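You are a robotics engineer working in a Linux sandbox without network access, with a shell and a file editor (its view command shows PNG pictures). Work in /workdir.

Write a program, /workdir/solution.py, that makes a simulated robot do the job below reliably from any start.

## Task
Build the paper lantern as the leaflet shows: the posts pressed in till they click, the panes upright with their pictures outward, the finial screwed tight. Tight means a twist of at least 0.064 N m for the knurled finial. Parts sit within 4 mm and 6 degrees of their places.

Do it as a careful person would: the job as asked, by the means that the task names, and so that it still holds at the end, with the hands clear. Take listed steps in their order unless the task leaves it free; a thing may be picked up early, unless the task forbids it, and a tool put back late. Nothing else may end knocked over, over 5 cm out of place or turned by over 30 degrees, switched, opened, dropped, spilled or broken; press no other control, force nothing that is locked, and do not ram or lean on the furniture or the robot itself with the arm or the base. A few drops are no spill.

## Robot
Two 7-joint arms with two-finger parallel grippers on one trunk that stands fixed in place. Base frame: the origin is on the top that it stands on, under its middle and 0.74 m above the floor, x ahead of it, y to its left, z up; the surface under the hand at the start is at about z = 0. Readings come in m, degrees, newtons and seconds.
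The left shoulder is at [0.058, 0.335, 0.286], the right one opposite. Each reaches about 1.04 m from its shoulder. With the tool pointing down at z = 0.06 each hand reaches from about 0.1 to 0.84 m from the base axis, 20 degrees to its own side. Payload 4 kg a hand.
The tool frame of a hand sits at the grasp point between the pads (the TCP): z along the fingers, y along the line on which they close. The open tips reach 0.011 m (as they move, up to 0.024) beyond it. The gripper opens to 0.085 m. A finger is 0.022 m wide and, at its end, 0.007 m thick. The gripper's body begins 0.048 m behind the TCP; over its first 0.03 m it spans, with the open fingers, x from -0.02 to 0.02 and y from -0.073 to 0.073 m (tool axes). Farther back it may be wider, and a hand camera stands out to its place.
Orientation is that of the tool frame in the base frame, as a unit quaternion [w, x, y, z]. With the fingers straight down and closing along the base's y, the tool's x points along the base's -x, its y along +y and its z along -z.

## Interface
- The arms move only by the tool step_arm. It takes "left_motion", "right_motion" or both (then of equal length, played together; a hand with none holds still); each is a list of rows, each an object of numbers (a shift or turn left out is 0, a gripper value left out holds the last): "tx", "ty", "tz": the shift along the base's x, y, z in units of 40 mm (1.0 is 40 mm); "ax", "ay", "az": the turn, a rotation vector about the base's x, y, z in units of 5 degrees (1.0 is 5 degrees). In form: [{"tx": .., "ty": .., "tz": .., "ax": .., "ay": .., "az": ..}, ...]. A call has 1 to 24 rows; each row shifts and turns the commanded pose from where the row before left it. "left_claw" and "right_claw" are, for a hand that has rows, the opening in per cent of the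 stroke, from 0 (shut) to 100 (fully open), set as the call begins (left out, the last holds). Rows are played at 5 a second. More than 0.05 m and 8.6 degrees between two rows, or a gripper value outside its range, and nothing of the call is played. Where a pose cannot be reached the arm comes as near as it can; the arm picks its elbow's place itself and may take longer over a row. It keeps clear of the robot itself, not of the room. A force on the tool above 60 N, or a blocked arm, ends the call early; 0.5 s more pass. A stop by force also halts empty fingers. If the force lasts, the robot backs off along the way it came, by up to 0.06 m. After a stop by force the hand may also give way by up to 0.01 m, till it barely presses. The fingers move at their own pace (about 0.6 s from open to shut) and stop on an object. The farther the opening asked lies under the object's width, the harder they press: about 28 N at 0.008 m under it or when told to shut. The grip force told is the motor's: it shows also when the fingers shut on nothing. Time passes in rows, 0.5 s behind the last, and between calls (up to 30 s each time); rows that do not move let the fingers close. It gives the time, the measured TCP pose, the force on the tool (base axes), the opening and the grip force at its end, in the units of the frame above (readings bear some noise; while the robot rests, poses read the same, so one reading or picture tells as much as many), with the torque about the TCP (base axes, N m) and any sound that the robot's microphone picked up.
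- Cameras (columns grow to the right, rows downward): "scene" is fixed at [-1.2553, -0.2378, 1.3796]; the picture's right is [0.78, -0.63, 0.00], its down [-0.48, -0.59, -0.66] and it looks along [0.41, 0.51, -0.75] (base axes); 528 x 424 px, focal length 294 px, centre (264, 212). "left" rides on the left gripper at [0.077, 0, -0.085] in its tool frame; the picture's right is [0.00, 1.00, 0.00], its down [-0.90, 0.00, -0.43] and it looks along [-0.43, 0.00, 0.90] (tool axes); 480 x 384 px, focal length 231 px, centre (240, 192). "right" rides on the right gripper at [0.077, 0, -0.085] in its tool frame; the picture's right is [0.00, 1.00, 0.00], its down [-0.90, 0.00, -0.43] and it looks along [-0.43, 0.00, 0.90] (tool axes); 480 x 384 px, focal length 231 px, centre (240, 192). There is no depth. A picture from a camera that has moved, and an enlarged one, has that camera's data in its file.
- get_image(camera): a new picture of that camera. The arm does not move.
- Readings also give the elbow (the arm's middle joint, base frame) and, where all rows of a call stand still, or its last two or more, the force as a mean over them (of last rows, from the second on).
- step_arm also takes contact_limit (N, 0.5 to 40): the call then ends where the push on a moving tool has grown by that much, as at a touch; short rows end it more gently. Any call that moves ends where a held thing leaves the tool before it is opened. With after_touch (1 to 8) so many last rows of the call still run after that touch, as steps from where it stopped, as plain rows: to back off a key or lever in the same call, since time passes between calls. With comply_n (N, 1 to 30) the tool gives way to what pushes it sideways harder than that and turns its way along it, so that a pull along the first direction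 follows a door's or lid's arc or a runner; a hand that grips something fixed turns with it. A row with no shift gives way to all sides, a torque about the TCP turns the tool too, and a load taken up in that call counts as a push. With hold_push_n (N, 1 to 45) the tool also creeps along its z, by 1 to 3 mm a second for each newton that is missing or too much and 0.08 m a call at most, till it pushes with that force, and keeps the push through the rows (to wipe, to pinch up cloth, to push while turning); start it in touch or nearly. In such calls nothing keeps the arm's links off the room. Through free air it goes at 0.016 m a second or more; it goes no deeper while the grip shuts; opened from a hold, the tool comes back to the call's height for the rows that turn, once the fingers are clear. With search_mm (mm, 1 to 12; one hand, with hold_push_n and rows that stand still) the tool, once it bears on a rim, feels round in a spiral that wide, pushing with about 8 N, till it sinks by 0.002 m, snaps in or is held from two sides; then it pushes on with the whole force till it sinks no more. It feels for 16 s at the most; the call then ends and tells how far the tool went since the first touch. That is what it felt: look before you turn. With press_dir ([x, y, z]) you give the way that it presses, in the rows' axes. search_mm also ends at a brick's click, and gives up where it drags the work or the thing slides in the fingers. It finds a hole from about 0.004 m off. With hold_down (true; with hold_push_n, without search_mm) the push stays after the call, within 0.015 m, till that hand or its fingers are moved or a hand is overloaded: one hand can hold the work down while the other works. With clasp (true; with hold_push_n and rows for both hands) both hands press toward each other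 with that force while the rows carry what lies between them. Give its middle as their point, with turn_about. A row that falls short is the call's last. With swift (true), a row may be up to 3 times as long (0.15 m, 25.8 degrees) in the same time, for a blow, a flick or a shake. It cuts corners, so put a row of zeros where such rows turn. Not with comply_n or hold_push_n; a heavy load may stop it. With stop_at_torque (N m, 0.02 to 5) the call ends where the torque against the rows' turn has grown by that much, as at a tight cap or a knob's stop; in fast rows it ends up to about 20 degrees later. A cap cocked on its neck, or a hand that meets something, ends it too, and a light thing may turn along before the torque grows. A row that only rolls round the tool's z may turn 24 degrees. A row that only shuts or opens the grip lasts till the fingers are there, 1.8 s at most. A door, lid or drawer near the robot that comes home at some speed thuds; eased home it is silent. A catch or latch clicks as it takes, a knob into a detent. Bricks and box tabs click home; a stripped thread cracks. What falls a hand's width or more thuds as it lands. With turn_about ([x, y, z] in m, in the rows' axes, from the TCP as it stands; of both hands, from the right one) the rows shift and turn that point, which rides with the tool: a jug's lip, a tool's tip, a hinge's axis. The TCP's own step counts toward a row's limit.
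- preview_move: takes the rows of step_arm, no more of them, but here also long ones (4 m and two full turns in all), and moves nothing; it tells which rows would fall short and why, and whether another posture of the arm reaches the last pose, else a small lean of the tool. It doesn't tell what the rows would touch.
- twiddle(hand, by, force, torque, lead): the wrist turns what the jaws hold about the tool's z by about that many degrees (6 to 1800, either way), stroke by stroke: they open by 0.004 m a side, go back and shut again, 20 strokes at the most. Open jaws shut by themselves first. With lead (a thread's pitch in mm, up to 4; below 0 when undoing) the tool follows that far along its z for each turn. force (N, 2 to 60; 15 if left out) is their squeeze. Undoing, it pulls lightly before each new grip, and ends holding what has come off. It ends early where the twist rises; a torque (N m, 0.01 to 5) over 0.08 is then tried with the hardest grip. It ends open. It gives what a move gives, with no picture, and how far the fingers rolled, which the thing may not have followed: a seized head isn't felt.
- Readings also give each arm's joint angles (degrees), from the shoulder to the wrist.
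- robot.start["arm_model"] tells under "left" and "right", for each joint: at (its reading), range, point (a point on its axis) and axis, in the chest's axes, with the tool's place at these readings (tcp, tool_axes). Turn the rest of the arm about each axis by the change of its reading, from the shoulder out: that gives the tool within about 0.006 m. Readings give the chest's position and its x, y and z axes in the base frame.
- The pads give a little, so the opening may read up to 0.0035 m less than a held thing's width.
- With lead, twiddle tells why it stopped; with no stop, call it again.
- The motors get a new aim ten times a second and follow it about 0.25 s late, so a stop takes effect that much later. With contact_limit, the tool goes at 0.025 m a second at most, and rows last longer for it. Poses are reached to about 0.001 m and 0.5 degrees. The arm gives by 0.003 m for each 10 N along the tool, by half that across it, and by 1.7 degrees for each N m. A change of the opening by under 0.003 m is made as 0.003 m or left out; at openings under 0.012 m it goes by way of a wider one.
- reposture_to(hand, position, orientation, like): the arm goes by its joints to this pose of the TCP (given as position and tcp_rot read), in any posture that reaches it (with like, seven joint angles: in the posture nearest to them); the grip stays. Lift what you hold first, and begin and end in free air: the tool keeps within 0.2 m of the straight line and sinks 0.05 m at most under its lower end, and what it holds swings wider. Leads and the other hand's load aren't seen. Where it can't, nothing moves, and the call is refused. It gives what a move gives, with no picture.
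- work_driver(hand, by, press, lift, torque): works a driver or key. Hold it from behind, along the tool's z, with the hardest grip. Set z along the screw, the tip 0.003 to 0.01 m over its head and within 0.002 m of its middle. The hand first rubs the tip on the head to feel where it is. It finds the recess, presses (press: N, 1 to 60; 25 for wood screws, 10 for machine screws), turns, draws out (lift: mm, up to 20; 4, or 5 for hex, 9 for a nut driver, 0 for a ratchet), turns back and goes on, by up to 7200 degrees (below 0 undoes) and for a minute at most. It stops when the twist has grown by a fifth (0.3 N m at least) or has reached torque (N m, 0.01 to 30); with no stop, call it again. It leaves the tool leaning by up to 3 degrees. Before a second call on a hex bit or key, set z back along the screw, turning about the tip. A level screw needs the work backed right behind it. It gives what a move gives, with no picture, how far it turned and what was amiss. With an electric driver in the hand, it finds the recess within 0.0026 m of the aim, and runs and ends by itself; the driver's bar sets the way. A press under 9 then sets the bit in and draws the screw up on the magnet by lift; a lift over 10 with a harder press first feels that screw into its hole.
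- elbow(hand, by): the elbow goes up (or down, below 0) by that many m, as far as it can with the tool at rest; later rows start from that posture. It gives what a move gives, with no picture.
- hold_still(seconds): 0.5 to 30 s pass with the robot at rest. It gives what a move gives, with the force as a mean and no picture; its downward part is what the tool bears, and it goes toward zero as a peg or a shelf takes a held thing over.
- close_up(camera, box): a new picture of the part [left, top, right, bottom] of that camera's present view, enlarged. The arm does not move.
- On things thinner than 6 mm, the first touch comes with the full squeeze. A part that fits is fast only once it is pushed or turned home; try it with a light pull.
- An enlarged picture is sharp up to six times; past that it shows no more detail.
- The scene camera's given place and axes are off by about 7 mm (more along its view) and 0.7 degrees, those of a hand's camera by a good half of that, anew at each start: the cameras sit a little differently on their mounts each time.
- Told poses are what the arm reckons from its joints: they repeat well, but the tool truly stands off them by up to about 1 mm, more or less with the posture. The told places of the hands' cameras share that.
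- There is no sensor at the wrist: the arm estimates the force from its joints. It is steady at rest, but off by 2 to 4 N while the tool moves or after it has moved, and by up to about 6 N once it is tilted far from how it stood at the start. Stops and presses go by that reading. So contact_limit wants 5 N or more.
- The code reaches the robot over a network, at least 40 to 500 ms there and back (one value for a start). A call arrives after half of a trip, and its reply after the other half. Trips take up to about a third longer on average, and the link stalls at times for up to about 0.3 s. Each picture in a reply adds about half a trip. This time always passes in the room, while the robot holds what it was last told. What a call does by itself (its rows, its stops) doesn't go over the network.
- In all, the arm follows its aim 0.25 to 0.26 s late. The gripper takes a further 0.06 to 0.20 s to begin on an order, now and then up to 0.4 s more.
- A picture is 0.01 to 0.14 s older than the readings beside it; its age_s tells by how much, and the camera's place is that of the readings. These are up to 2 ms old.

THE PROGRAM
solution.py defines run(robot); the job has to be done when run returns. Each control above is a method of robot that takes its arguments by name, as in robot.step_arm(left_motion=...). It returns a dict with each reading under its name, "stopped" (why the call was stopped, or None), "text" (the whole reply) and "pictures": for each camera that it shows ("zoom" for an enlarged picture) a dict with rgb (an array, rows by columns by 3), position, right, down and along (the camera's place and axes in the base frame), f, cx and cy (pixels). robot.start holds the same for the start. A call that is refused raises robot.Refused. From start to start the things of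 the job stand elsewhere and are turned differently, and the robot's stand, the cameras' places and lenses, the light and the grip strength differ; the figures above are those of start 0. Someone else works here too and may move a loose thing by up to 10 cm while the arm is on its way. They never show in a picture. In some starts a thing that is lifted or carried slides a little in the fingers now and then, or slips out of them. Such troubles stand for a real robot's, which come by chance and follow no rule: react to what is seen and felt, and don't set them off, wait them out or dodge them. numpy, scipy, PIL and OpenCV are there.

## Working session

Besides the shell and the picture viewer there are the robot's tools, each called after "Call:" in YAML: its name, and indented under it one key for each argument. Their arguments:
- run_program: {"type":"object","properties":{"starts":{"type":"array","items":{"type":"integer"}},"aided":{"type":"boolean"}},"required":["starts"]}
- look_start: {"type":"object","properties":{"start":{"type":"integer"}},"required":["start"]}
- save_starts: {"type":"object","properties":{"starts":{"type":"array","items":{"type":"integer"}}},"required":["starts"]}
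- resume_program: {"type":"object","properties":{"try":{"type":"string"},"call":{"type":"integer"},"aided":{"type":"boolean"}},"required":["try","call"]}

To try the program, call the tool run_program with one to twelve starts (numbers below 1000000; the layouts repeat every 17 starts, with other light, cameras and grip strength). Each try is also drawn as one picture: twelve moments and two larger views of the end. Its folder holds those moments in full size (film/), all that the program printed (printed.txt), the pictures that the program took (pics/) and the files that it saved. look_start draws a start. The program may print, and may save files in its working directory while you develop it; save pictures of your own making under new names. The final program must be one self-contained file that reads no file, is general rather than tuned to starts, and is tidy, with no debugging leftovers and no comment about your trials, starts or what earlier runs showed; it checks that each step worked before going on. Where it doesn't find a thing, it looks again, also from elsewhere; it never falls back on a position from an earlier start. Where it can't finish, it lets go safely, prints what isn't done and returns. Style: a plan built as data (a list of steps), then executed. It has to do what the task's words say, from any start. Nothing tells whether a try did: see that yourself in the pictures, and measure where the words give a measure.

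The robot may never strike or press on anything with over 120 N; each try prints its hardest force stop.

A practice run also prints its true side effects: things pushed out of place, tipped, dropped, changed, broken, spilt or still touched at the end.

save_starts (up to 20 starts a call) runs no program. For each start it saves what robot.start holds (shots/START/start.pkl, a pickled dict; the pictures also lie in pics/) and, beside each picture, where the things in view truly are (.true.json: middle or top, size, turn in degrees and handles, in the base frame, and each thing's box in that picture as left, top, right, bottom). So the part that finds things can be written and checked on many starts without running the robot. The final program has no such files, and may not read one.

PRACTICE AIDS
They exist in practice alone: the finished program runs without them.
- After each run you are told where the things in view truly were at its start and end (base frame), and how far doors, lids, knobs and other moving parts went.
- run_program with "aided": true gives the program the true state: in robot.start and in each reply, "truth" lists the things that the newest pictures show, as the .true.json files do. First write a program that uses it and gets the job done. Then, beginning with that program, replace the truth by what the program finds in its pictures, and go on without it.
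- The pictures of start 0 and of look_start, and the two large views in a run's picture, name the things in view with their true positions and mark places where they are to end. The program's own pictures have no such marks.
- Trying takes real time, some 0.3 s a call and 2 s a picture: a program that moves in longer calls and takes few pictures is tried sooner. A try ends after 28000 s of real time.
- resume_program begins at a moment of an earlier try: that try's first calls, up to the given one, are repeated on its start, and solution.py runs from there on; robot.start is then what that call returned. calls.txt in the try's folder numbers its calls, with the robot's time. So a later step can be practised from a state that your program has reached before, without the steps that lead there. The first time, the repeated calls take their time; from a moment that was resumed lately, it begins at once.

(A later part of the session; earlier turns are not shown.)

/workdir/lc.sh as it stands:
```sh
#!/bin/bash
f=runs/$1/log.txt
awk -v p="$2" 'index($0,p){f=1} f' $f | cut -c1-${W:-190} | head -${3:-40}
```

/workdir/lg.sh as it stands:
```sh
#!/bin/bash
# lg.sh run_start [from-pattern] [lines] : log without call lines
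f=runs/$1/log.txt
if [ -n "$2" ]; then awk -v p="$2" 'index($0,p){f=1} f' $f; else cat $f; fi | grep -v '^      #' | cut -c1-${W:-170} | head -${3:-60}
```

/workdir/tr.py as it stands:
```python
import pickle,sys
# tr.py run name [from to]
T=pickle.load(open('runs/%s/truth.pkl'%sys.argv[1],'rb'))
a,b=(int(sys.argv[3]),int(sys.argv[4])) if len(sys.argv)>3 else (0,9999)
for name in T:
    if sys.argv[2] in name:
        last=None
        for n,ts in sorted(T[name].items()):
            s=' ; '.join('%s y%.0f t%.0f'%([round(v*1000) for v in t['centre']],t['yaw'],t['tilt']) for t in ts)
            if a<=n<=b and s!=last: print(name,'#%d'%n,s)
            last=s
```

```bash
cd /workdir && sed -n 1,400p src/50_job.py
```

```text
# ---------------------------------------------------------------- the job

HOVER = 0.07
RELEASE = 0.014
PANE_ENTRY = 107 * MM
SEAT_TOLERANCE = (3 * MM, 4.5)
TIGHT = 0.1


class Job(Workplace):
    """Takes the parts and fits them to the lantern."""

    def __init__(self, robot):
        super().__init__(robot)
        self.clicked = set()

    # ------------------------------------------------------------ taking a part

    def unease(self, hand, pose):
        """The price of a tool pose for the arm; infinite where it cannot be reached."""
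        tilt = angle_between(pose[:3, 2], -UP)
        if tilt > 92 or (strain := max(hand.strain(pose), hand.strain(raised(pose, 0.1)))) > 0.92:
            return math.inf
        reach, _, roll, _ = hand.posture(pose)
        return strain + ((reach - 0.43) / 0.3) ** 2 + (roll / 400) ** 2 + tilt / 90 + (tilt / 60) ** 2

    def crowding(self, poses, openings, obstacles):
        """The price of tool poses for their nearness to obstacles; infinite where they touch."""
        least = math.inf
        for pose, opening in itertools.product(poses, openings):
            anywhere, body = clearance(pose, opening, obstacles)
            if anywhere < 0:
                return math.inf
            least = min(least, body)
        return max(0.0, 1.0 - least / 0.015)

    def bystanders(self, hand, part):
        """All that a hand has to keep off while it works with a part."""
        return self.known(part) + self.rig.stand + [self.terrain, self.rig.other(hand).parked]

    def taking_price(self, hand, part, grasp):
        pose, others = part.world @ grasp.pose, self.bystanders(hand, part)
        coming = [pose @ shift(z=-back) for back in (0, 0.03, HOVER)]
        giver = part.holder.body() if part.holder else []
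        snug = grasp.width + 5 * MM
        return max(self.crowding(coming, (snug, grasp.open_width), others + [part] + giver),
                   self.crowding([raised(pose, 0.04), raised(pose, 0.1)], [snug], others))

    def putting_price(self, hand, part, grasp, place):
        poses = [raised(place @ grasp.pose, height) for height in (0, 0.03, 0.07, 0.12)]
        others = self.bystanders(hand, part) + [fixed(part.name, part.solids, place)]
        return self.crowding(poses, (grasp.width + 5 * MM, grasp.width + RELEASE), others)

    def grasp_plans(self, part, grasps, places):
        """Hands, grasps and places for taking a part and putting it there, the easiest first.

        The costly checks for room are made only for the plans that get to the head of the queue.
        """
        queue, serial = [], itertools.count()

        def offer(price, *plan):
            if price < math.inf:
                heapq.heappush(queue, (price, next(serial), plan))

        for hand, grasp in itertools.product(self.free_hands(), grasps):
            pose = part.world @ grasp.pose
            skew = 0.0 if part.holder else 6 * pose[2, 1] ** 2
            offer(grasp.price + self.unease(hand, pose) + skew, hand, grasp, None, False)
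        while queue:
            price, _, (hand, grasp, place, checked) = heapq.heappop(queue)
            if checked:
                yield hand, grasp, place
            elif place is not None:
                offer(price + self.putting_price(hand, part, grasp, place), hand, grasp, place, True)
            else:
                price += self.taking_price(hand, part, grasp)
                for place in places if price < math.inf else ():
                    effort = self.unease(hand, place @ grasp.pose) + gap(part.world, place)[1] / 900
                    offer(price + effort, hand, grasp, place, False)

    def hover_over(self, part, grasps, places):
        """Brings a hand over a part by the easiest plan that its arm can see through."""
        tries = collections.Counter()
        for hand, grasp, place in self.grasp_plans(part, grasps, places):
            kind = hand, grasp.pose[:3, :3].tobytes()
            tries[kind] += 1
            if tries[kind] > 3:
                continue
            if len(tries) > 10:
                break
            if not part.holder:
                self.park(self.rig.other(hand))
            taking, putting = part.world @ grasp.pose, place @ grasp.pose
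            onward = [taking, raised(taking, 0.08), raised(putting, 0.08), putting]
            if self.travel(hand, taking @ shift(z=-HOVER), grasp.open_width, onward):
                return hand, grasp, place
        raise NoGrasp(f"no hand can take the {part.name} where it is")

    def refind(self, part):
        """Looks for a part again: first on the lantern or in the rack that it belongs to."""
        if part.holder:
            raise Trouble(f"the {part.name} is not seen where the other hand holds it")
        if part.carrier is self.base:
            self.find_lantern()
            if self.seen_in_place(part, self.close_views(part)):
                return
        for parts, rack, slots in self.racks():
            if part in parts:
                self.read_rack(parts, rack, slots)
                if part.carrier is rack:
                    return
        part.forget()
        self.locate(part)

    def recheck(self, hand, part):
        """How far the hand's camera finds a part from where it was thought to be."""
        expected = part.pose
        view = hand.look(part.extent, 1.15 + 0.015 / part.radius)
        if self.refine(part, [view], self.looseness(part), 10 * MM) < GOOD_FIT:
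            part.pose = expected
            return math.inf
        return gap(expected, part.pose)[0]

    def approach(self, part, grasps, places):
        """Brings the open fingers around a part; gives the hand, the grasp and the place."""
        if part.pose is None:
            self.refind(part)
        for _ in range(5):
            hand, grasp, place = self.hover_over(part, grasps, places())
            miss = self.recheck(hand, part)
            if miss < 8 * MM:
                goal = part.world @ grasp.pose
                hand.move(goal @ shift(z=-0.045), step=0.02)
                if hand.feel(goal, step=5 * MM, force=9.0):
                    miss = math.inf
                else:
                    hand.home_in(goal, [0, 0, 0.01], 0.8 * MM)
                    miss = self.recheck(hand, part)
                if miss < 5 * MM:
                    return hand, grasp, place
                hand.move(goal @ shift(z=-HOVER), step=0.02)
            if miss == math.inf:
                self.refind(part)
        raise Trouble(f"the fingers do not get around the {part.name}")

    def take(self, part, grasps, places):
        """Takes a part from where it rests, or from the other hand.

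        Gives the place, of those that are alike, that suits the grasp.
        """
        hand, grasp, place = self.approach(part, grasps, places)
        if grasp.plunge:
            hand.feel(hand.aim @ shift(z=grasp.plunge), step=2 * MM, force=5.0)
        hand.set_opening(grasp.clasp)
        if not hand.holds(grasp):
            self.back_off(hand, grasp)
            if not part.holder:
                part.forget()
            raise Trouble(f"the fingers missed the {part.name}")
        giver, passing = part.holder, part.grasp
        part.pose, part.carrier, hand.held = inverse(grasp.pose), hand, part
        part.grasp, part.askew = grasp, False
        if giver:
            giver.held = None
            self.back_off(giver, passing)
            self.park(giver)
        else:
            self.draw_out(hand)
        return place

    def back_off(self, hand, grasp):
        hand.set_opening(grasp.open_width)
        hand.move(hand.aim @ shift(z=-HOVER), step=0.02)

    def draw_out(self, hand):
        """Slowly lifts the held part clear of all things; one that leans in a slot is set straight."""
        part = hand.held
        pose, dots = hand.aim @ part.pose, part.solids[0].dots(0.012)
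        if pose[2, 2] > 0.99:
            pose = moved(pose, spin=np.degrees(np.cross(pose[:3, 2], UP)))
        lift = 0.03
        while lift < 0.13 and room(apply(raised(pose, lift), dots), self.known(hand)).min() < 5 * MM:
            lift += 0.01
        hand.move(*(raised(pose, height) @ part.grasp.pose for height in (4 * MM, lift)), step=0.01)

    # ------------------------------------------------------------ getting a better hold

    def standing_places(self, part):
        return [shift(*spot) @ turn(z=angle) for spot in self.free_spots(part) for angle in ROUND]

    def lying_places(self, part):
        """Poses for a part on the free table from which a slanted hand takes it most easily."""
        rest = part.resting(90)
        tools = [rest @ grasp.pose for grasp in part.grasps]
        tools = [tool for tool in tools if angle_between(tool[:3, 2], -np.array([1, 0, 1])) < 5]

        def price(spot):
            return min(self.unease(hand, spot @ tool)
                       + self.crowding([raised(spot @ tool, 5 * MM)], [STROKE], self.bystanders(hand, part))
                       for hand in self.rig.hands for tool in tools)

        return [spot @ rest for spot in sorted(self.standing_places(part), key=price)[:8]]

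    def set_down(self, hand, place):
        self.must_travel(hand, raised(place, 0.04) @ inverse(hand.held.pose))
        self.lower(hand, raised(place, -1.5 * MM), force=10.0)
        self.let_go(hand, place, None)

    def put_away(self, hand):
        """Sets the held part down on a free spot of the table."""
        part = hand.held
        places = [spot @ part.resting(tilt) for spot in self.standing_places(part) for tilt in (0, 90, -90)]

        def price(place):
            tool = place @ inverse(part.pose)
            return (self.unease(hand, tool)
                    + self.crowding([raised(tool, 3 * MM)], [hand.opening], self.bystanders(hand, part)))

        if min(map(price, places), default=math.inf) == math.inf:
            raise Trouble(f"there is no free spot for the {part.name}")
        self.set_down(hand, min(places, key=price))

    def rearrange(self, part):
        """Takes a part to a free spot: standing if a hand can do that, else lying more handily."""
        try:
            place = self.take(part, part.grasps, lambda: self.standing_places(part))
        except NoGrasp:
            place = self.take(part, part.grasps, lambda: self.lying_places(part))
        self.set_down(part.holder, place)
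        if not self.inspect(part):
            self.locate(part)

    def slides(self, part):
        """Level shifts that meet no obstacle and give a lying part more room, the best first."""
        others = self.known(part) + self.rig.stand + [self.terrain]
        dots = apply(raised(part.world, 2 * MM), part.solids[0].dots(0.01))
        least = min(room(dots, others).min(), 0.0) - 2.5 * MM
        body = self.known(part) + self.rig.stand

        def price(offset):
            flat = (dots + offset) * [1, 1, 0]
            low = min(thing.distance(flat + 0.01 * UP).min() for thing in body)
            high = room(np.array([(part.middle + offset) * [1, 1, 0] + 0.1 * UP]), others)[0]
            return max(0.03 - low, 0) / 0.015 + max(0.1 - high, 0) / 0.02 + np.linalg.norm(offset) / 0.1

        found = []
        for angle in range(0, 360, 15):
            for length in np.arange(1, 16) * 0.01:
                offset = apply(turn(z=angle), [length, 0, 0])
                if room(dots + offset, others).min() < least or (part.middle + offset)[0] < 0.12:
                    break
                if price(offset) < price(0 * offset) - 0.3:
                    found.append((price(offset), offset))
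        return [offset for _, offset in sorted(found, key=lambda pair: pair[0])]

    def drag_plans(self, part):
        """Hands and tool poses for pressing on a lying part with shut fingers, with the shifts."""
        sky, dots = part.middle + UP, gripper_dots(0)[0]
        spots = part.centre + np.array([(0, 0, 0), (0, 0, 1), (0, 0, -1), (0, 1, 0), (0, -1, 0)]) * (
            0.6 * (part.corners.max(0) - part.centre))
        rays = apply(part.world, spots) - sky
        starts = []
        for spot, depth, ray in zip(spots, part.entry(sky, rays), rays):
            for heading, lean, side in itertools.product(ROUND, (0, 20, 40), (-20, 0, 20)):
                attitude = pointing_down(heading, -lean) @ turn(x=side)
                tips = apply(attitude, dots)
                tool = shift(*sky + depth * ray - tips[tips[:, 2] < tips[:, 2].min() + MM].mean(axis=0)) @ attitude
                starts += [(self.unease(hand, tool) + np.linalg.norm(spot - part.centre) / 0.04, hand, tool)
                           for hand in self.rig.hands]
        starts = [start[1:] for start in sorted(starts, key=lambda start: start[0]) if start[0] < math.inf]
        clear = (start for start in starts if self.crowding(
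            [raised(start[1], MM), raised(start[1], 0.05)], [0.0], self.bystanders(start[0], part)) < 1)
        starts, drop = list(itertools.islice(clear, 40)), part.extent[:, 2].min()
        for offset, (hand, tool) in itertools.product(self.slides(part)[:30], starts):
            way = [moved(tool, share * offset - share * drop * UP) for share in (0.25, 0.5, 0.75, 1)]
            others = self.bystanders(hand, part)
            if self.unease(hand, way[-1]) < math.inf and all(clearance(pose, 0.0, others)[1] > 0 for pose in way):
                yield hand, tool, offset

    def drag_clear(self, part):
        """Slides a part that lies too close to other things, under the shut fingers."""
        for hand, tool, offset in itertools.islice(self.drag_plans(part), 0, 40, 5):
            self.park(self.rig.other(hand))
            if self.travel(hand, raised(tool, 0.05), 0.0, [tool, moved(tool, offset)]):
                hand.move(raised(tool, 0.012), step=0.02)
                hand.feel(raised(tool, -5 * MM), step=2 * MM, force=5.0)
                hand.press(7)
                hand.press(7, hand.rows([moved(hand.aim, offset)], 4 * MM))
                hand.move(raised(hand.aim, 0.06), step=0.015)
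                part.pose = moved(part.pose, offset)
                self.locate(part)
                return
        raise NoGrasp(f"the {part.name} cannot be slid clear")

    def present(self, hand):
        """Holds a part between the arms: its top toward the other hand, or else its picture."""
        part, taker = hand.held, self.rig.other(hand)
        others, sight = self.bystanders(hand, part), unit(np.array([0.0, taker.side, 0.7]))
        wanted = [grasp.pose for grasp in part.steep_grasps if not grasp.price]
        points = np.array(list(itertools.product((0.3, 0.42), (-0.1, 0.0, 0.1), (0.22, 0.28))))
        attitudes = [turn(z=taker.side * heading) @ turn(y=180 - tilt) @ turn(z=roll)
                     for heading in (45, 90) for tilt in (0, 45, 70, 90) for roll in ROUND]

        def price(tool):
            place, effort = tool @ part.pose, self.unease(hand, tool)
            if effort < math.inf and part.doubtful:
                return effort + 20 * max(0.0, 0.6 + place[:3, 0] @ sight)
            return effort + min(self.unease(taker, place @ pose) for pose in wanted)

        self.park(taker)
        tools = [shift(*point - apply(attitude @ part.pose, part.centre)) @ attitude
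                 for point in points[room(points, others) > part.radius] for attitude in attitudes]
        for tool in sorted(tools, key=price)[:20]:
            back = tool @ shift(z=-HOVER)
            if self.crowding([raised(tool, -0.02), back], [STROKE], others) < 1 and self.travel(hand, tool, None, [back]):
                return
        raise Trouble(f"the {part.name} cannot be held out")

    def hold_out(self, part):
        """Holds a part out for the other hand, and measures it there."""
        hand = part.holder
        for _ in range(4):
            self.present(hand)
            views = [hand.look(part.extent, 1.3)] + self.watch(hand, part.extent, [part.world[:3, 0]])
            if self.refine(part, views, (3, 3, 3, 4, 4, 4), 12 * MM) < GOOD_FIT:
                raise Trouble(f"the {part.name} is not seen clearly in the fingers")
            if not part.doubtful:
                return
            self.read_snow(part, views)
            part.grasp = min(part.passing, key=lambda grasp: np.dot(gap(grasp.pose, inverse(part.pose)), (1, MM)))
            if part.ready:
                return
        raise Trouble(f"the picture on the {part.name} cannot be made out")

    def hand_round(self, part):
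        """Takes a part by any hold that serves, so that the other hand can take a better one."""
        self.take(part, part.passing, lambda: [raised(part.world, 0.1)])
        self.hold_out(part)

    # ------------------------------------------------------------ lining it up

    def anchor(self):
        """The frame that the next part is fitted to, and the things that show where it is."""
        if self.roof.carrier is self.base:
            return self.roof, [self.roof]
        return self.base, [self.base] + [post for post in self.posts if post.carrier is self.base]

    def find_lantern(self):
        """Finds the lantern after it has been moved."""
        before = self.base.pose
        self.locate(self.base)
        self.base.pose = min((self.base.pose @ turn(z=angle) for angle in SQUARE), key=lambda pose: gap(before, pose)[1])

    def watch(self, hand, points, directions):
        """The other hand's view of some points, best in one of some directions."""
        observer = self.rig.other(hand)

        def worth(vantage):
            seen, heading, pose = vantage
            facing = max(math.cos(math.radians(heading - azimuth(way))) for way in directions)
            return seen + 0.6 * facing + 0.3 * (gap(observer.pose, pose)[0] < 0.02)

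        vantages = self.vantages(observer, points, (0.38, 0.46), (-30, -15), [hand.held])
        for _, _, pose in sorted(vantages, key=worth, reverse=True)[:5]:
            if gap(observer.pose, pose)[0] < 0.02 or self.travel(observer, pose, STROKE):
                return [observer.look(points, 1.2)]
        return []

    def surroundings(self, part, place):
        """The points that a picture of a part over its place should hold."""
        seat = apply(self.base.world @ place, part.corners)
        level = max(seat[:, 2].min(), min(seat[:, 2].max(), part.extent[:, 2].min() - 0.015))
        rim = apply(self.base.world @ place, block(*(np.abs(part.corners[:, :2]).max(0) / MM + 22), 1).corners)
        return np.vstack([part.extent, rim * [1, 1, 0] + level * UP])

    def measure(self, hand, views):
        """Fits the held part and the lantern to the views, of which the first is the hand's own.

        The part may have slid up or down in the fingers, so the fit starts from several heights.
        """
        part, (anchor, marks) = hand.held, self.anchor()
        frames = [self.base, *views[1:], part]
        before, fits = [frame.pose for frame in frames[:-1]], []
        for slide in np.array([0, -8, 8, -16, -24]) * MM:
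            slid = inverse(hand.pose) @ raised(hand.pose @ inverse(part.grasp.pose), slide)
            set_poses(frames, before + [slid])
            unknowns = [Unknown(self.base, (2, 2, 0.5, 0.1, 0.1, 0.7), shift(*anchor.middle))]
            unknowns += [Unknown(view, (1, 1, 1, 0.1, 0.1, 0.1), roam=2) for view in views[1:]]
            unknowns += [Unknown(part, (3, 0.5, 3, 0.4, 3, 0.5), np.eye(4), roam=1.3)]
            support = fit(views, [part, *marks], unknowns, self.known(), 12 * MM)
            fits.append((support[part] - 2 * abs(slide), support, [frame.pose for frame in frames]))
        _, support, poses = max(fits, key=lambda found: found[0])
        set_poses(frames, poses)
        return min(support[part], max(support[mark] for mark in marks))

    def line_up(self, hand, place, entry):
        """Brings the held part over its place, which it enters at a height, and measures both."""
        part = hand.held

        def above(height):
```

```bash
cd /workdir && sed -n 401,750p src/50_job.py
```

```text
            return raised(self.base.world @ place, height) @ inverse(part.pose)

        top = max(thing.extent[:, 2].max() for thing in [self.base, *self.load(self.base)])
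        high = max(top - place[2, 3], entry) + 0.035
        for _ in range(4):
            self.must_travel(hand, above(high))
            anchor, marks = self.anchor()
            view = hand.look(np.vstack([anchor.extent, part.extent]))
            unknown = Unknown(self.base, (3, 3, 0, 0, 0, 1.5))
            if max(fit([view], marks, [unknown], self.known(), 10 * MM).values()) > GOOD_FIT:
                break
            unknown.set(np.zeros(6))
            self.find_lantern()
        for _ in range(3):
            if hand.feel(above(entry + 0.015), step=5 * MM, force=8.0):
                hand.move(raised(hand.aim, 0.012), step=5 * MM)
            hand.play([STILL])
            points = self.surroundings(part, place)
            views = [hand.look(points)] + self.watch(hand, points, [hand.pose[:3, 1], -hand.pose[:3, 1]])
            if self.measure(hand, views) < GOOD_FIT:
                raise Trouble(f"the {part.name} and its place are not seen clearly")
            distance, angle = gap(hand.pose, above(entry + 0.015))
            if distance < 5 * MM and angle < 3:
                return

    def steer(self, hand, goal, tolerance):
        """Moves the held part's foot exactly to a pose."""
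        hand.resync()
        tool = goal @ inverse(hand.held.pose)
        hand.move(tool, step=5 * MM)
        hand.home_in(tool, hand.held.pose[:3, 3], tolerance)

    def lower(self, hand, *goals, step=3 * MM, force=6.0):
        """Leads the held part through poses until it touches something."""
        return hand.feel(*(goal @ inverse(hand.held.pose) for goal in goals), step=step, force=force)

    def height_over(self, part, seat):
        return part.world[2, 3] - seat[2, 3]

    # ------------------------------------------------------------ seating it

    def seat_post(self, hand, seat):
        part, clicks = hand.held, self.rig.clicks
        self.steer(hand, raised(seat, 14.5 * MM), 0.5 * MM)
        self.lower(hand, raised(seat, -1 * MM))
        for force, options in ((8, {}), (12, {"search_mm": 3})):
            if self.rig.clicks == clicks and self.height_over(part, seat) > 8 * MM:
                hand.press(force, **options)
        if self.rig.clicks == clicks:
            if self.height_over(part, seat) > 7 * MM:
                raise Trouble("the post does not find its socket")
            hand.press(20, [STILL] * 8)
        if self.rig.clicks > clicks:
            self.clicked.add(part)

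    def push_home(self, post):
        """Presses on a post's top with the shut fingers, for more force than a grip can pass on."""
        top = apply(post.world, [0, 0, post.corners[:, 2].max()])
        hand, clicks = min(self.rig.hands, key=lambda hand: np.linalg.norm(hand.pose[:3, 3] - top)), self.rig.clicks
        goal = shift(*top) @ pointing_down(azimuth(hand.pose[:3, 1]) - 90) @ shift(z=-tip_reach(0.0))
        self.must_travel(hand, raised(goal, 0.04))
        hand.move(raised(goal, 0.015), step=0.02, opening=0.0)
        hand.feel(raised(goal, -2 * MM))
        for force in (30, 38, 45):
            if self.rig.clicks == clicks:
                hand.press(force, [STILL] * 8)
        if self.rig.clicks > clicks:
            self.clicked.add(post)
        hand.move(raised(goal, 0.05), step=0.02)

    def seat_plainly(self, hand, seat, entry):
        """Sets a part down into or onto its seat."""
        part = hand.held
        self.steer(hand, raised(seat, entry + 3 * MM), 0.6 * MM)
        self.lower(hand, raised(seat, -2 * MM), step=2 * MM, force=5.0)
        if self.height_over(part, seat) > 0.5 * entry:
            hand.press(6)
        if self.height_over(part, seat) > 0.6 * entry:
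            raise Trouble(f"the {part.name} rests on the rim of its seat")

    def seat_pane(self, hand, seat):
        """Dips one corner of the pane into its groove, leans it in there, and lowers the rest."""
        part = hand.held
        corner = shift(y=part.corners[:, 1].max())

        def slanted(sideways, height):
            return seat @ shift(y=sideways * MM, z=height * MM) @ corner @ turn(x=-4) @ inverse(corner)

        self.steer(hand, slanted(-1.2, 110), 0.5 * MM)
        way = [slanted(-1.2, 101.5), slanted(1.0, 101.5), slanted(0.8, 95), raised(seat, 85 * MM)]
        if not self.lower(hand, *way, step=2 * MM, force=7.0):
            self.lower(hand, raised(seat, -2 * MM), step=5 * MM, force=8.0)
        if 2 * MM < self.height_over(part, seat) < 90 * MM:
            hand.press(8, [STILL] * 10)
        if self.height_over(part, seat) > 0.025:
            raise Trouble(f"the {part.name} sticks in the grooves")

    def seat_finial(self, hand, seat):
        """Feels the top of the stud with the finial's rim, then finds where it sinks below that."""
        def height(x, y):
            goal = moved(seat, (turn(z=azimuth(hand.pose[:3, 1])) @ [y, x, 0, 0])[:3] * MM)
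            if self.height_over(hand.held, goal) < 5 * MM:
                hand.move(raised(hand.aim, 4 * MM), step=2 * MM)
            self.steer(hand, raised(goal, 7 * MM), 0.4 * MM)
            self.lower(hand, raised(goal, -4 * MM), step=2 * MM, force=5.0)
            hand.press(6, [STILL] * 6)
            return hand.pose[2, 3]

        stud = height(0, 7)
        if not any(height(x, y) < stud - 1.5 * MM for x, y in ((0, 0), (2, 0), (-2, 0), (0, 2), (0, -2))):
            raise Trouble("the finial does not go onto its stud")

    def let_go(self, hand, seat, carrier):
        """Leaves the held part on the lantern or the table and draws the fingers clear of it."""
        part, hand.held = hand.held, None
        part.pose, part.carrier = seat, None
        part.attach(carrier)
        hand.set_opening(part.grasp.width + RELEASE)
        hand.resync()
        lowest = apply(hand.pose, gripper_dots(round(hand.opening / MM))[0])[:, 2].min()
        hand.move(raised(hand.aim, max(part.extent[:, 2].max() + 0.03 - lowest, 0.05)), step=0.015)

    def close_views(self, part):
        return self.tour(self.nearest_hand(part.middle), [part], (0.3, 0.3), (-25, -10))

    def seen_in_place(self, part, views):
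        """Fits a part on the lantern to the views; tells whether they show it."""
        marks = [self.base] + [post for post in self.posts if post.carrier is self.base and post is not part]
        unknowns = [Unknown(self.base, (1.5, 1.5, 0.5, 0.1, 0.1, 0.7))]
        unknowns += [Unknown(view, (1, 1, 1, 0.1, 0.1, 0.1)) for view in views[1:]]
        unknowns += [Unknown(part, (1.5, 1.5, 2, 1.5, 1.5, 0 if part.period == 1 else 2))]
        if views and fit(views, [part, *marks], unknowns, self.known(), 8 * MM)[part] > GOOD_FIT:
            return True
        for unknown in unknowns:
            unknown.set(np.zeros(6))
        return False

    def confirm(self, part, place):
        """Checks by eye that a part sits in its place; in doubt from two more sides."""
        def sits(views):
            part.pose = place
            if not self.seen_in_place(part, views):
                return None
            distance, angle = gap(part.pose, place)
            return distance < SEAT_TOLERANCE[0] and angle < SEAT_TOLERANCE[1]

        points = np.vstack([part.extent, self.surroundings(part, place)])
        hands = sorted(self.rig.hands, key=lambda hand: np.linalg.norm(hand.pose[:3, 3] - part.middle))
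        verdict = sits([hand.look(points, 1.25) for hand in hands]) or sits(self.close_views(part))
        if verdict is None:
            self.find_lantern()
            verdict = sits(self.close_views(part))
        if not verdict:
            part.forget() if verdict is None else part.attach(None)
            raise Trouble(f"the {part.name} does not sit in its place")

    def transfer(self, part, places, entry, seat):
        """Takes a part to one of some places on the lantern, seats it there and lets go of it."""
        def targets():
            return [] if part.doubtful else [self.base.world @ place for place in places]

        def price(target):
            tool = target @ inverse(part.pose)
            return self.unease(part.holder, tool) + gap(target, part.world)[1] / 200

        target = min(targets(), key=price) if part.ready else None
        if target is None or price(target) == math.inf:
            target = self.take(part, part.grasps, targets)
        hand, place = part.holder, inverse(self.base.world) @ target
        self.line_up(hand, place, entry)
        seat(hand, self.base.world @ place)
        self.let_go(hand, self.base.world @ place, self.base)

    def regroove(self, pane):
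        """Stands a pane in any free grooves, either way round, to take it anew from there."""
        free = [place for place in PANE_PLACES.values()
                if all(gap(place, part.pose)[0] > 0.02 for part in self.load(self.base))]
        self.transfer(pane, free + [place @ turn(z=180) for place in free], PANE_ENTRY, self.seat_pane)
        pane.attach(None)

    def improve(self, part):
        """Brings a part into a better position to be taken, by the simplest means that serves."""
        means = [self.regroove] if part in self.panes.values() else []
        means += [self.hand_round if part.passing else self.rearrange]
        means += [self.drag_clear] if part.carrier is None else []
        for action in means:
            with contextlib.suppress(NoGrasp):
                action(part)
                return
        if part.holder:
            self.put_away(part.holder)
        else:
            part.forget()
        raise Trouble(f"no hand gets at the {part.name}")

    def install(self, part, place, entry, seat):
        """Brings a part to its place; by way of another one if no grasp suits both ends."""
        slipped, part.slipped = part.slipped, False
        if slipped and np.linalg.norm(apply(inverse(self.base.world @ place), part.last_seen)[:2]) < 0.015:
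            # It may have dropped right into its place; the look that follows will tell.
            part.pose, part.carrier = place, self.base
            return
        flat = part in self.panes.values()
        places = [place @ turn(z=angle) for angle in range(0, 1 if flat else 360, max(part.period, 30))]
        if part.holder and not part.ready:
            self.hold_out(part)
        for _ in range(5):
            with contextlib.suppress(NoGrasp):
                self.transfer(part, places, entry, seat)
                return
            self.improve(part)
        raise Trouble(f"no hand can bring the {part.name} to its place")

    def put_in_place(self, part, place, entry, seat=None):
        if part.carrier is not self.base:
            self.install(part, place, entry, seat or functools.partial(self.seat_plainly, entry=entry))
        self.confirm(part, place)

    # ------------------------------------------------------------ the steps

    def read_posts(self):
        self.read_rack(*self.racks()[0])

    def read_panes(self):
        self.read_rack(*self.racks()[1])

    def stand_finial_up(self):
        if self.finial.holder:
            self.put_away(self.finial.holder)
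        if self.finial.pose is None or not self.inspect(self.finial):
            self.locate(self.finial)
        for _ in range(5):
            if not self.finial.upright:
                self.improve(self.finial)
        if not self.finial.upright:
            raise Trouble("the finial does not stay standing")

    def fit_post(self, index):
        post = self.posts[index]
        if post.carrier is not self.base:
            self.install(post, SOCKETS[index], 12 * MM, self.seat_post)
        if post not in self.clicked:
            self.confirm(post, SOCKETS[index] @ shift(z=1 * MM))
            self.push_home(post)
        if post not in self.clicked:
            raise Trouble("the post has not clicked")
        post.pose = SOCKETS[index]

    def fit_tea_light(self):
        self.put_in_place(self.tea_light, TEA_LIGHT_PLACE, 6 * MM)

    def fit_pane(self, picture, side):
        self.put_in_place(self.panes[picture], PANE_PLACES[side], PANE_ENTRY, self.seat_pane)

    def fit_roof(self):
        self.put_in_place(self.roof, ROOF_PLACE, 8 * MM)
        # From above, the lantern is now to be told by its roof.
        self.base.solids.append(placed(self.roof.solids[0], self.roof.pose))
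        self.base.paint = self.roof.paint

    def fit_finial(self):
        self.put_in_place(self.finial, self.roof.pose @ FINIAL_LOOSE, 3 * MM, self.seat_finial)

    def tighten_finial(self):
        finial = self.finial
        if finial.carrier is not self.base:
            self.fit_finial()
        hand, _, _ = self.approach(finial, finial.steep_grasps, lambda: [finial.world])
        stops = []
        while len(stops) < 12 and stops[-2:] != [True, True]:
            reply = self.rig.call("twiddle", hand=hand.name, by=60 if any(stops[-1:]) else 360,
                                  lead=1.0, force=15, torque=TIGHT)
            stops.append("torque asked" in str(reply["stopped"]))
        hand.resync()
        hand.move(raised(hand.aim, 0.06), step=0.015)
        self.confirm(finial, self.roof.pose @ FINIAL_HOME)
        if stops[-2:] != [True, True]:
            raise Trouble("the finial does not get tight")

    def stand_clear(self):
        for hand in self.rig.hands:
            self.park(hand)

    def recover(self):
        """After trouble: forgets a part that has slipped out, and lifts the hands into free air."""
        for hand in self.rig.hands:
            hand.resync()
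            if hand.held and not hand.holds(hand.held.grasp):
                hand.held.forget()
                hand.held.slipped, hand.held = True, None
            lowest = (hand.held.extent if hand.held else hand.pose[None, :3, 3] - 0.025 * UP)[:, 2].min()
            if lowest < 0.16:
                hand.move(raised(hand.aim, 0.16 - lowest), step=0.015)

    def give_up(self):
        """Sets down what the hands hold and takes them away."""
        self.recover()
        for hand in self.rig.hands:
            if hand.held:
                self.put_away(hand)
        self.stand_clear()


PLAN = [
    ("finding the parts", Job.take_stock),
    ("calibrating the left camera", Job.calibrate, "left"),
    ("calibrating the right camera", Job.calibrate, "right"),
    ("finding the posts", Job.read_posts),
    ("standing the finial up", Job.stand_finial_up),
    *((f"pressing in post {index + 1}", Job.fit_post, index) for index in range(4)),
    ("setting in the tea light", Job.fit_tea_light),
    ("finding the panes", Job.read_panes),
    ("sliding in the house pane", Job.fit_pane, "house", "back"),
    ("sliding in the moon pane", Job.fit_pane, "moon", "left"),
    ("sliding in the tree pane", Job.fit_pane, "tree", "right"),
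    ("sliding in the star pane", Job.fit_pane, "star", "front"),
    ("putting on the roof", Job.fit_roof),
    ("putting on the finial", Job.fit_finial),
    ("screwing the finial tight", Job.tighten_finial),
    ("standing clear", Job.stand_clear),
]
ATTEMPTS = 8


def carry_out(job, name, action, *arguments):
    """Tries a step until it works; tells whether it did."""
    for attempt in range(ATTEMPTS):
        try:
            if attempt:
                job.recover()
            action(job, *arguments)
            return True
        except Trouble as trouble:
            print(f"{name}: {trouble}")
    return False


def run(robot):
    job = Job(robot)
    for index, step in enumerate(PLAN):
        if not carry_out(job, *step):
            carry_out(job, "letting go", Job.give_up)
            print("Not done:", "; ".join(name for name, *_ in PLAN[index:]))
            return
    print("The lantern is built.")
```

```bash
cd /workdir && W=200 ./lg.sh 024_start162 'STEP sliding in the tree' 70
```

```text
STEP sliding in the tree pane t739 call 482
   grasp tree pane left pick (192.0 69.9 103.5|y-63.5 t176.4) strain 0.20 place (299.9 -145.6 127.7|y0.2 t179.8) strain 0.00 cpu1.2
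   fit090 t750 tree pane 0.95 (185.8 68.5 3.7|y26.3 t3.3) | tree [-0.1,1.6,0.1,0,-0.3,-0.2] cpu0.0
   home_in [0.5 0.3 0.5] -> [0.5 0.3 0.5] ang 0.32
   fit091 t754 tree pane 0.90 (186.1 68.1 3.7|y26.4 t3.4) | tree [0.2,-0.5,0,0,0.1,0.1] cpu0.0
   DROP tree pane (301.0 -144.8 170.5|y90.6 t0.5) share 0.93
   TROUBLE t764 the tree pane has left the fingers
   fit092 t764 tree pane 0.76 (302.0 -145.8 29.9|y90.0 t1.1) base 0.83  post 0.90  post 0.67  post 0.83  post 0.90  | base[1.7,-0.4,0.4,-0.1,-0.1,0] View[0.3,0,-0.3,0,-0.1,-0.2] tree [0.2,0,1.7,-0.5,-
STEP sliding in the star pane t764 call 498
   grasp star pane right pick (201.4 204.7 105.4|y116.7 t176.6) strain 0.00 place (256.2 -101.0 128.0|y90.2 t179.7) strain 0.00 cpu0.7
   fit093 t777 star pane 0.94 (205.0 206.0 5.5|y25.6 t3.0) | star [-1.8,-0.6,0,0,0.4,-1.0] cpu0.0
   home_in [ 0.9 -0.3  0.6] -> [-0.4 -0.2 -0. ] ang 0.27
   fit094 t782 star pane 0.93 (205.8 205.5 5.6|y26.4 t3.4) | star [0.2,-0.9,0.1,0,-0.4,0.8] cpu0.0
   DROP star pane (244.3 -25.1 170.5|y6.6 t0.4) share 0.80
   TROUBLE t791 the star pane has left the fingers
   fit095 t805 pane rack 0.82 (194.9 137.0 0.1|y26.1 t0.0) | pane [-2.1,0.3,0.1,0,0,-0.4] cpu0.1
   fit096 t808  |  cpu0.0
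   track097 t817 star pane 0.96 (310.0 34.8 23.1|y-150.8 t96.1) [300.  86.  18.] r0.22 views 2 call 534 cpu1.7 true [([0.3, 0.085, 0.018], 95)]
   track098 t839 star pane 0.87 (310.9 32.6 23.2|y-153.6 t95.2) [301.  84.  18.] r0.11 views 3 call 546 cpu2.6 true [([0.3, 0.085, 0.018], 95)]
  > read_snow star pane t839
   snow doubtful False (310.9 32.6 23.2|y-153.6 t95.2)
   TROUBLE t839 no hand can take the star pane where it is
  > regroove star pane t839
   TROUBLE t839 no hand can take the star pane where it is
  > hand_round star pane t839
   grasp star pane left pick (304.6 85.5 30.4|y-78.8 t160.7) strain 0.00 place (304.6 85.5 130.4|y-78.8 t160.7) strain 0.00 cpu0.1
   fit099 t844 star pane 0.96 (310.9 34.8 23.7|y-151.5 t95.9) | star [-0.2,2.1,0,-0.6,-0.3,0.2] cpu0.0
   home_in [-1.3  0.4 -0.4] -> [ 0.   0.3 -0.5] ang 0.26
   fit100 t849 star pane 0.93 (311.1 34.8 23.5|y-153.1 t95.4) | star [0.3,0,0.2,0.5,0.2,-0.2] cpu0.0
  > present left t854
   fit101 t870 star pane 0.58 (421.6 37.4 242.0|y-90.7 t44.1) | star [-0.3,1.2,-0.2,0.2,-0.8,-0.4] cpu0.1
   grasp star pane right pick (421.6 -32.2 313.9|y-0.3 t135.9) strain 0.00 place (256.2 -101.0 128.0|y90.2 t179.7) strain 0.00 cpu0.6
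   grasp star pane right pick (421.6 -39.8 321.8|y-0.3 t135.9) strain 0.00 place (256.1 -101.0 139.0|y90.2 t179.7) strain 0.00 cpu1.4
   grasp star pane right pick (431.6 -32.2 313.8|y-0.3 t135.9) strain 0.00 place (256.1 -91.0 128.1|y90.2 t179.7) strain 0.00 cpu2.2
   grasp star pane right pick (424.2 -32.0 313.6|y10.2 t133.8) strain 0.00 place (256.2 -98.4 127.7|y90.1 t165.0) strain 0.00 cpu2.9
   grasp star pane right pick (431.6 -39.9 321.7|y-0.3 t135.9) strain 0.00 place (256.1 -91.0 139.1|y90.2 t179.7) strain 0.00 cpu3.6
   grasp star pane right pick (411.6 -32.1 313.9|y-0.3 t135.9) strain 0.00 place (256.2 -111.0 128.0|y90.2 t179.7) strain 0.00 cpu3.8
   grasp star pane right pick (425.5 -39.5 321.4|y10.2 t133.8) strain 0.00 place (256.1 -97.1 138.5|y90.1 t165.0) strain 0.00 cpu3.8
   grasp star pane right pick (434.2 -32.0 313.6|y10.2 t133.8) strain 0.00 place (256.1 -88.4 127.7|y90.1 t165.0) strain 0.00 cpu4.5
   grasp star pane right pick (411.6 -39.8 321.8|y-0.3 t135.9) strain 0.00 place (256.1 -111.0 139.0|y90.2 t179.7) strain 0.00 cpu5.2
   grasp star pane right pick (419.0 -31.9 313.6|y-10.9 t134.0) strain 0.00 place (256.2 -103.5 127.7|y90.3 t165.0) strain 0.58 cpu5.3
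   grasp star pane right pick (414.2 -31.9 313.7|y10.2 t133.8) strain 0.00 place (256.2 -108.4 127.7|y90.1 t165.0) strain 0.00 cpu6.0
   grasp star pane right pick (417.7 -39.5 321.4|y-10.9 t134.0) strain 0.00 place (256.1 -104.8 138.5|y90.3 t165.0) strain 0.50 cpu6.1
   grasp star pane right pick (435.5 -39.6 321.3|y10.2 t133.8) strain 0.00 place (256.1 -87.1 138.5|y90.1 t165.0) strain 0.00 cpu6.7
   grasp star pane right pick (429.0 -32.0 313.6|y-10.9 t134.0) strain 0.00 place (256.1 -93.5 127.7|y90.3 t165.0) strain 0.50 cpu6.7
   grasp star pane right pick (415.5 -39.4 321.4|y10.2 t133.8) strain 0.00 place (256.1 -107.1 138.5|y90.1 t165.0) strain 0.00 cpu7.4
   grasp star pane right pick (427.7 -39.5 321.4|y-10.9 t134.0) strain 0.00 place (256.1 -94.8 138.5|y90.3 t165.0) strain 0.42 cpu7.5
   grasp star pane right pick (426.6 -31.3 312.9|y21.6 t128.3) strain 0.20 place (256.2 -96.0 126.7|y90.0 t150.0) strain 0.00 cpu7.5
   grasp star pane right pick (409.0 -31.9 313.7|y-10.9 t134.0) strain 0.00 place (256.2 -113.5 127.7|y90.3 t165.0) strain 0.66 cpu8.3
   grasp star pane right pick (416.6 -31.2 312.9|y21.6 t128.3) strain 0.16 place (256.2 -106.0 126.7|y90.0 t150.0) strain 0.00 cpu8.3
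   grasp star pane right pick (407.7 -39.4 321.5|y-10.9 t134.0) strain 0.00 place (256.2 -114.8 138.5|y90.3 t165.0) strain 0.58 cpu9.1
   grasp star pane right pick (429.1 -38.5 320.3|y21.6 t128.3) strain 0.25 place (256.1 -93.5 137.0|y90.0 t150.0) strain 0.00 cpu9.1
   grasp star pane right pick (439.1 -38.5 320.2|y21.6 t128.3) strain 0.29 place (256.1 -83.5 137.0|y90.0 t150.0) strain 0.00 cpu9.9
   grasp star pane right pick (419.1 -38.4 320.3|y21.6 t128.3) strain 0.22 place (256.1 -103.5 137.0|y90.0 t150.0) strain 0.00 cpu9.9
   TROUBLE t870 no hand can take the star pane where it is
  > regroove star pane t870
   grasp star pane right pick (421.6 -32.2 313.9|y-0.3 t135.9) strain 0.00 place (256.2 -101.0 128.0|y90.2 t179.7) strain 0.00 cpu0.6
   grasp star pane right pick (421.6 -39.8 321.8|y-0.3 t135.9) strain 0.00 place (256.1 -101.0 139.0|y90.2 t179.7) strain 0.00 cpu1.4
   grasp star pane right pick (431.6 -32.2 313.8|y-0.3 t135.9) strain 0.00 place (256.1 -91.0 128.1|y90.2 t179.7) strain 0.00 cpu2.2
   grasp star pane right pick (424.2 -32.0 313.6|y10.2 t133.8) strain 0.00 place (256.2 -98.4 127.7|y90.1 t165.0) strain 0.00 cpu2.9
   grasp star pane right pick (421.6 -32.2 313.9|y-0.3 t135.9) strain 0.00 place (256.2 -101.0 128.0|y-89.8 t179.7) strain 0.47 cpu3.6
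   grasp star pane right pick (431.6 -39.9 321.7|y-0.3 t135.9) strain 0.00 place (256.1 -91.0 139.1|y90.2 t179.7) strain 0.00 cpu3.6
   grasp star pane right pick (421.6 -39.8 321.8|y-0.3 t135.9) strain 0.00 place (256.1 -101.0 139.0|y-89.8 t179.7) strain 0.47 cpu3.7
   grasp star pane right pick (411.6 -32.1 313.9|y-0.3 t135.9) strain 0.00 place (256.2 -111.0 128.0|y90.2 t179.7) strain 0.00 cpu3.8
   grasp star pane right pick (425.5 -39.5 321.4|y10.2 t133.8) strain 0.00 place (256.1 -97.1 138.5|y90.1 t165.0) strain 0.00 cpu3.8
   grasp star pane right pick (434.2 -32.0 313.6|y10.2 t133.8) strain 0.00 place (256.1 -88.4 127.7|y90.1 t165.0) strain 0.00 cpu4.4
   grasp star pane right pick (431.6 -32.2 313.8|y-0.3 t135.9) strain 0.00 place (256.2 -111.0 128.0|y-89.8 t179.7) strain 0.44 cpu5.1
   grasp star pane right pick (411.6 -39.8 321.8|y-0.3 t135.9) strain 0.00 place (256.1 -111.0 139.0|y90.2 t179.7) strain 0.00 cpu5.1
   grasp star pane right pick (431.6 -39.9 321.7|y-0.3 t135.9) strain 0.00 place (256.1 -111.0 139.0|y-89.8 t179.7) strain 0.44 cpu5.2
   grasp star pane right pick (419.0 -31.9 313.6|y-10.9 t134.0) strain 0.00 place (256.2 -103.5 127.7|y90.3 t165.0) strain 0.58 cpu5.3
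```

```bash
cd /workdir && cat my/x_drop.py; cat tile.py | head -30; ls runs/024_start162; cat runs/024_start162/printed.txt
```

```text
# ---- practice harness: opens the claw in mid carry, to exercise the recovery code
_rng=[None]; _todo=[None]
_lu=Job.line_up
def _line_up(self,hand,place,entry):
    if _rng[0] is None:
        _rng[0]=np.random.default_rng(int(self.rig.robot.start['pictures']['scene']['rgb'].sum())+_SEED)
        r=_rng[0]; panes=list(self.panes.values())
        _todo[0]=[self.posts[i] for i in r.permutation(4)[:_DROPS.get('post',0)]]+[panes[i] for i in r.permutation(4)[:_DROPS.get('pane',0)]]
        _todo[0]+=[p for p in(self.tea_light,self.roof,self.finial) if r.random()<_DROPS.get(p.name,0)]
    if hand.held in _todo[0]:
        _todo[0].remove(hand.held); hand.drop_at=_rng[0].random()
    return _lu(self,hand,place,entry)
Job.line_up=_line_up
_pl=Hand.play
def _play(self,rows,opening=None,**o):
    share=getattr(self,'drop_at',None)
    if share is None or not self.held: return _pl(self,rows,opening,**o)
    self.drop_at=None; n=int(share*len(rows))
    if n: _pl(self,rows[:n])
    _p('   DROP',self.held.name,_ps(self.held.world),'share %.2f'%share)
    self.rig.call('step_arm',**{self.name+'_motion':(rows[n:n+1]+[STILL]*2),self.name+'_claw':min(100,100*(self.held.grasp.width+.014)/STROKE)})
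    return _pl(self,[STILL]*4,0.0)
Hand.play=_play
import cv2,numpy as np,sys
# tile.py run:fit[:view] ... -> my/a.png (3 tiles a row)
T=[]
for a in sys.argv[1:]:
    p=a.split(':'); im=cv2.imread('runs/%s/fits/%03d.jpg'%(p[0],int(p[1]))) if len(p)>1 else cv2.imread(a)
    if im.shape[0]!=384: im=cv2.resize(im,(480,384))
    ts=[im[:,i:i+480] for i in range(0,im.shape[1],480)]
    T+=[ts[int(p[2])]] if len(p)>2 else ts
n=3 if len(T)!=4 else 2
T+=[0*T[0]]*(-len(T)%n if len(T)>n else 0)
cv2.imwrite('my/a.png',np.vstack([np.hstack(T[i:i+n]) for i in range(0,len(T),n)]))
calls.txt
film
film.png
fits
log.txt
pics
printed.txt
solution.py
state_00.pkl
state_01.pkl
state_02.pkl
state_03.pkl
state_04.pkl
state_05.pkl
state_06.pkl
state_07.pkl
state_08.pkl
state_09.pkl
state_10.pkl
state_11.pkl
state_12.pkl
state_13.pkl
state_14.pkl
state_15.pkl
state_16.pkl
state_17.pkl
state_18.pkl
terrain.png
truth.pkl
pressing in post 1: the post has left the fingers
pressing in post 1: the post does not sit in its place
pressing in post 3: the post has left the fingers
sliding in the tree pane: the tree pane has left the fingers
sliding in the star pane: the star pane has left the fingers
sliding in the star pane: the star pane and its place are not seen clearly
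The lantern is built.
```

```bash
cd /workdir && python3 tile.py 024_start162:92 && python3 tr.py 024_start162 tree | tail -12; W=260 ./lc.sh 024_start162 'DROP tree' 8
```

```text
tree pane #1 [189, 70, 58] y-64 t3
tree pane #436 [188, 70, 58] y-64 t3
tree pane #464 [189, 70, 58] y-64 t3
tree pane #465 [188, 70, 58] y-64 t3
tree pane #491 [188, 69, 58] y-64 t3
tree pane #492 [185, 68, 88] y-64 t0
tree pane #494 [301, -145, 225] y0 t1
tree pane #495 [292, -145, 170] y0 t12
tree pane #847 [293, -149, 169] y-1 t12
tree pane #855 [254, -262, 23] y12 t90
   DROP tree pane (301.0 -144.8 170.5|y90.6 t0.5) share 0.93
      #495 t762.0 step l n3 {'left_claw': 19.3} P[300.7, -145.2, 270.6] F[-0.5, -1.0, 2.3] w16.1/0 J49,35,-27,68,16,81,-75 
      #496 t763.6 step l n4 {'left_claw': 0.0} P[300.7, -145.2, 270.6] F[-0.5, -1.1, 2.2] w0.0/31 J49,35,-27,68,16,81,-75 
   TROUBLE t764 the tree pane has left the fingers
   fit092 t764 tree pane 0.76 (302.0 -145.8 29.9|y90.0 t1.1) base 0.83  post 0.90  post 0.67  post 0.83  post 0.90  | base[1.7,-0.4,0.4,-0.1,-0.1,0] View[0.3,0,-0.3,0,-0.1,-0.2] tree [0.2,0,1.7,-0.5,-0.7,-0.2] cpu0.3
STEP sliding in the star pane t764 call 498
   grasp star pane right pick (201.4 204.7 105.4|y116.7 t176.6) strain 0.00 place (256.2 -101.0 128.0|y90.2 t179.7) strain 0.00 cpu0.7
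      #500 t769.5 step l n19  P[369.6, 570.0, 420.1] F[-1.0, 0.6, 3.7] w0.0/30 J-18,10,24,76,-2,94,-49 
```

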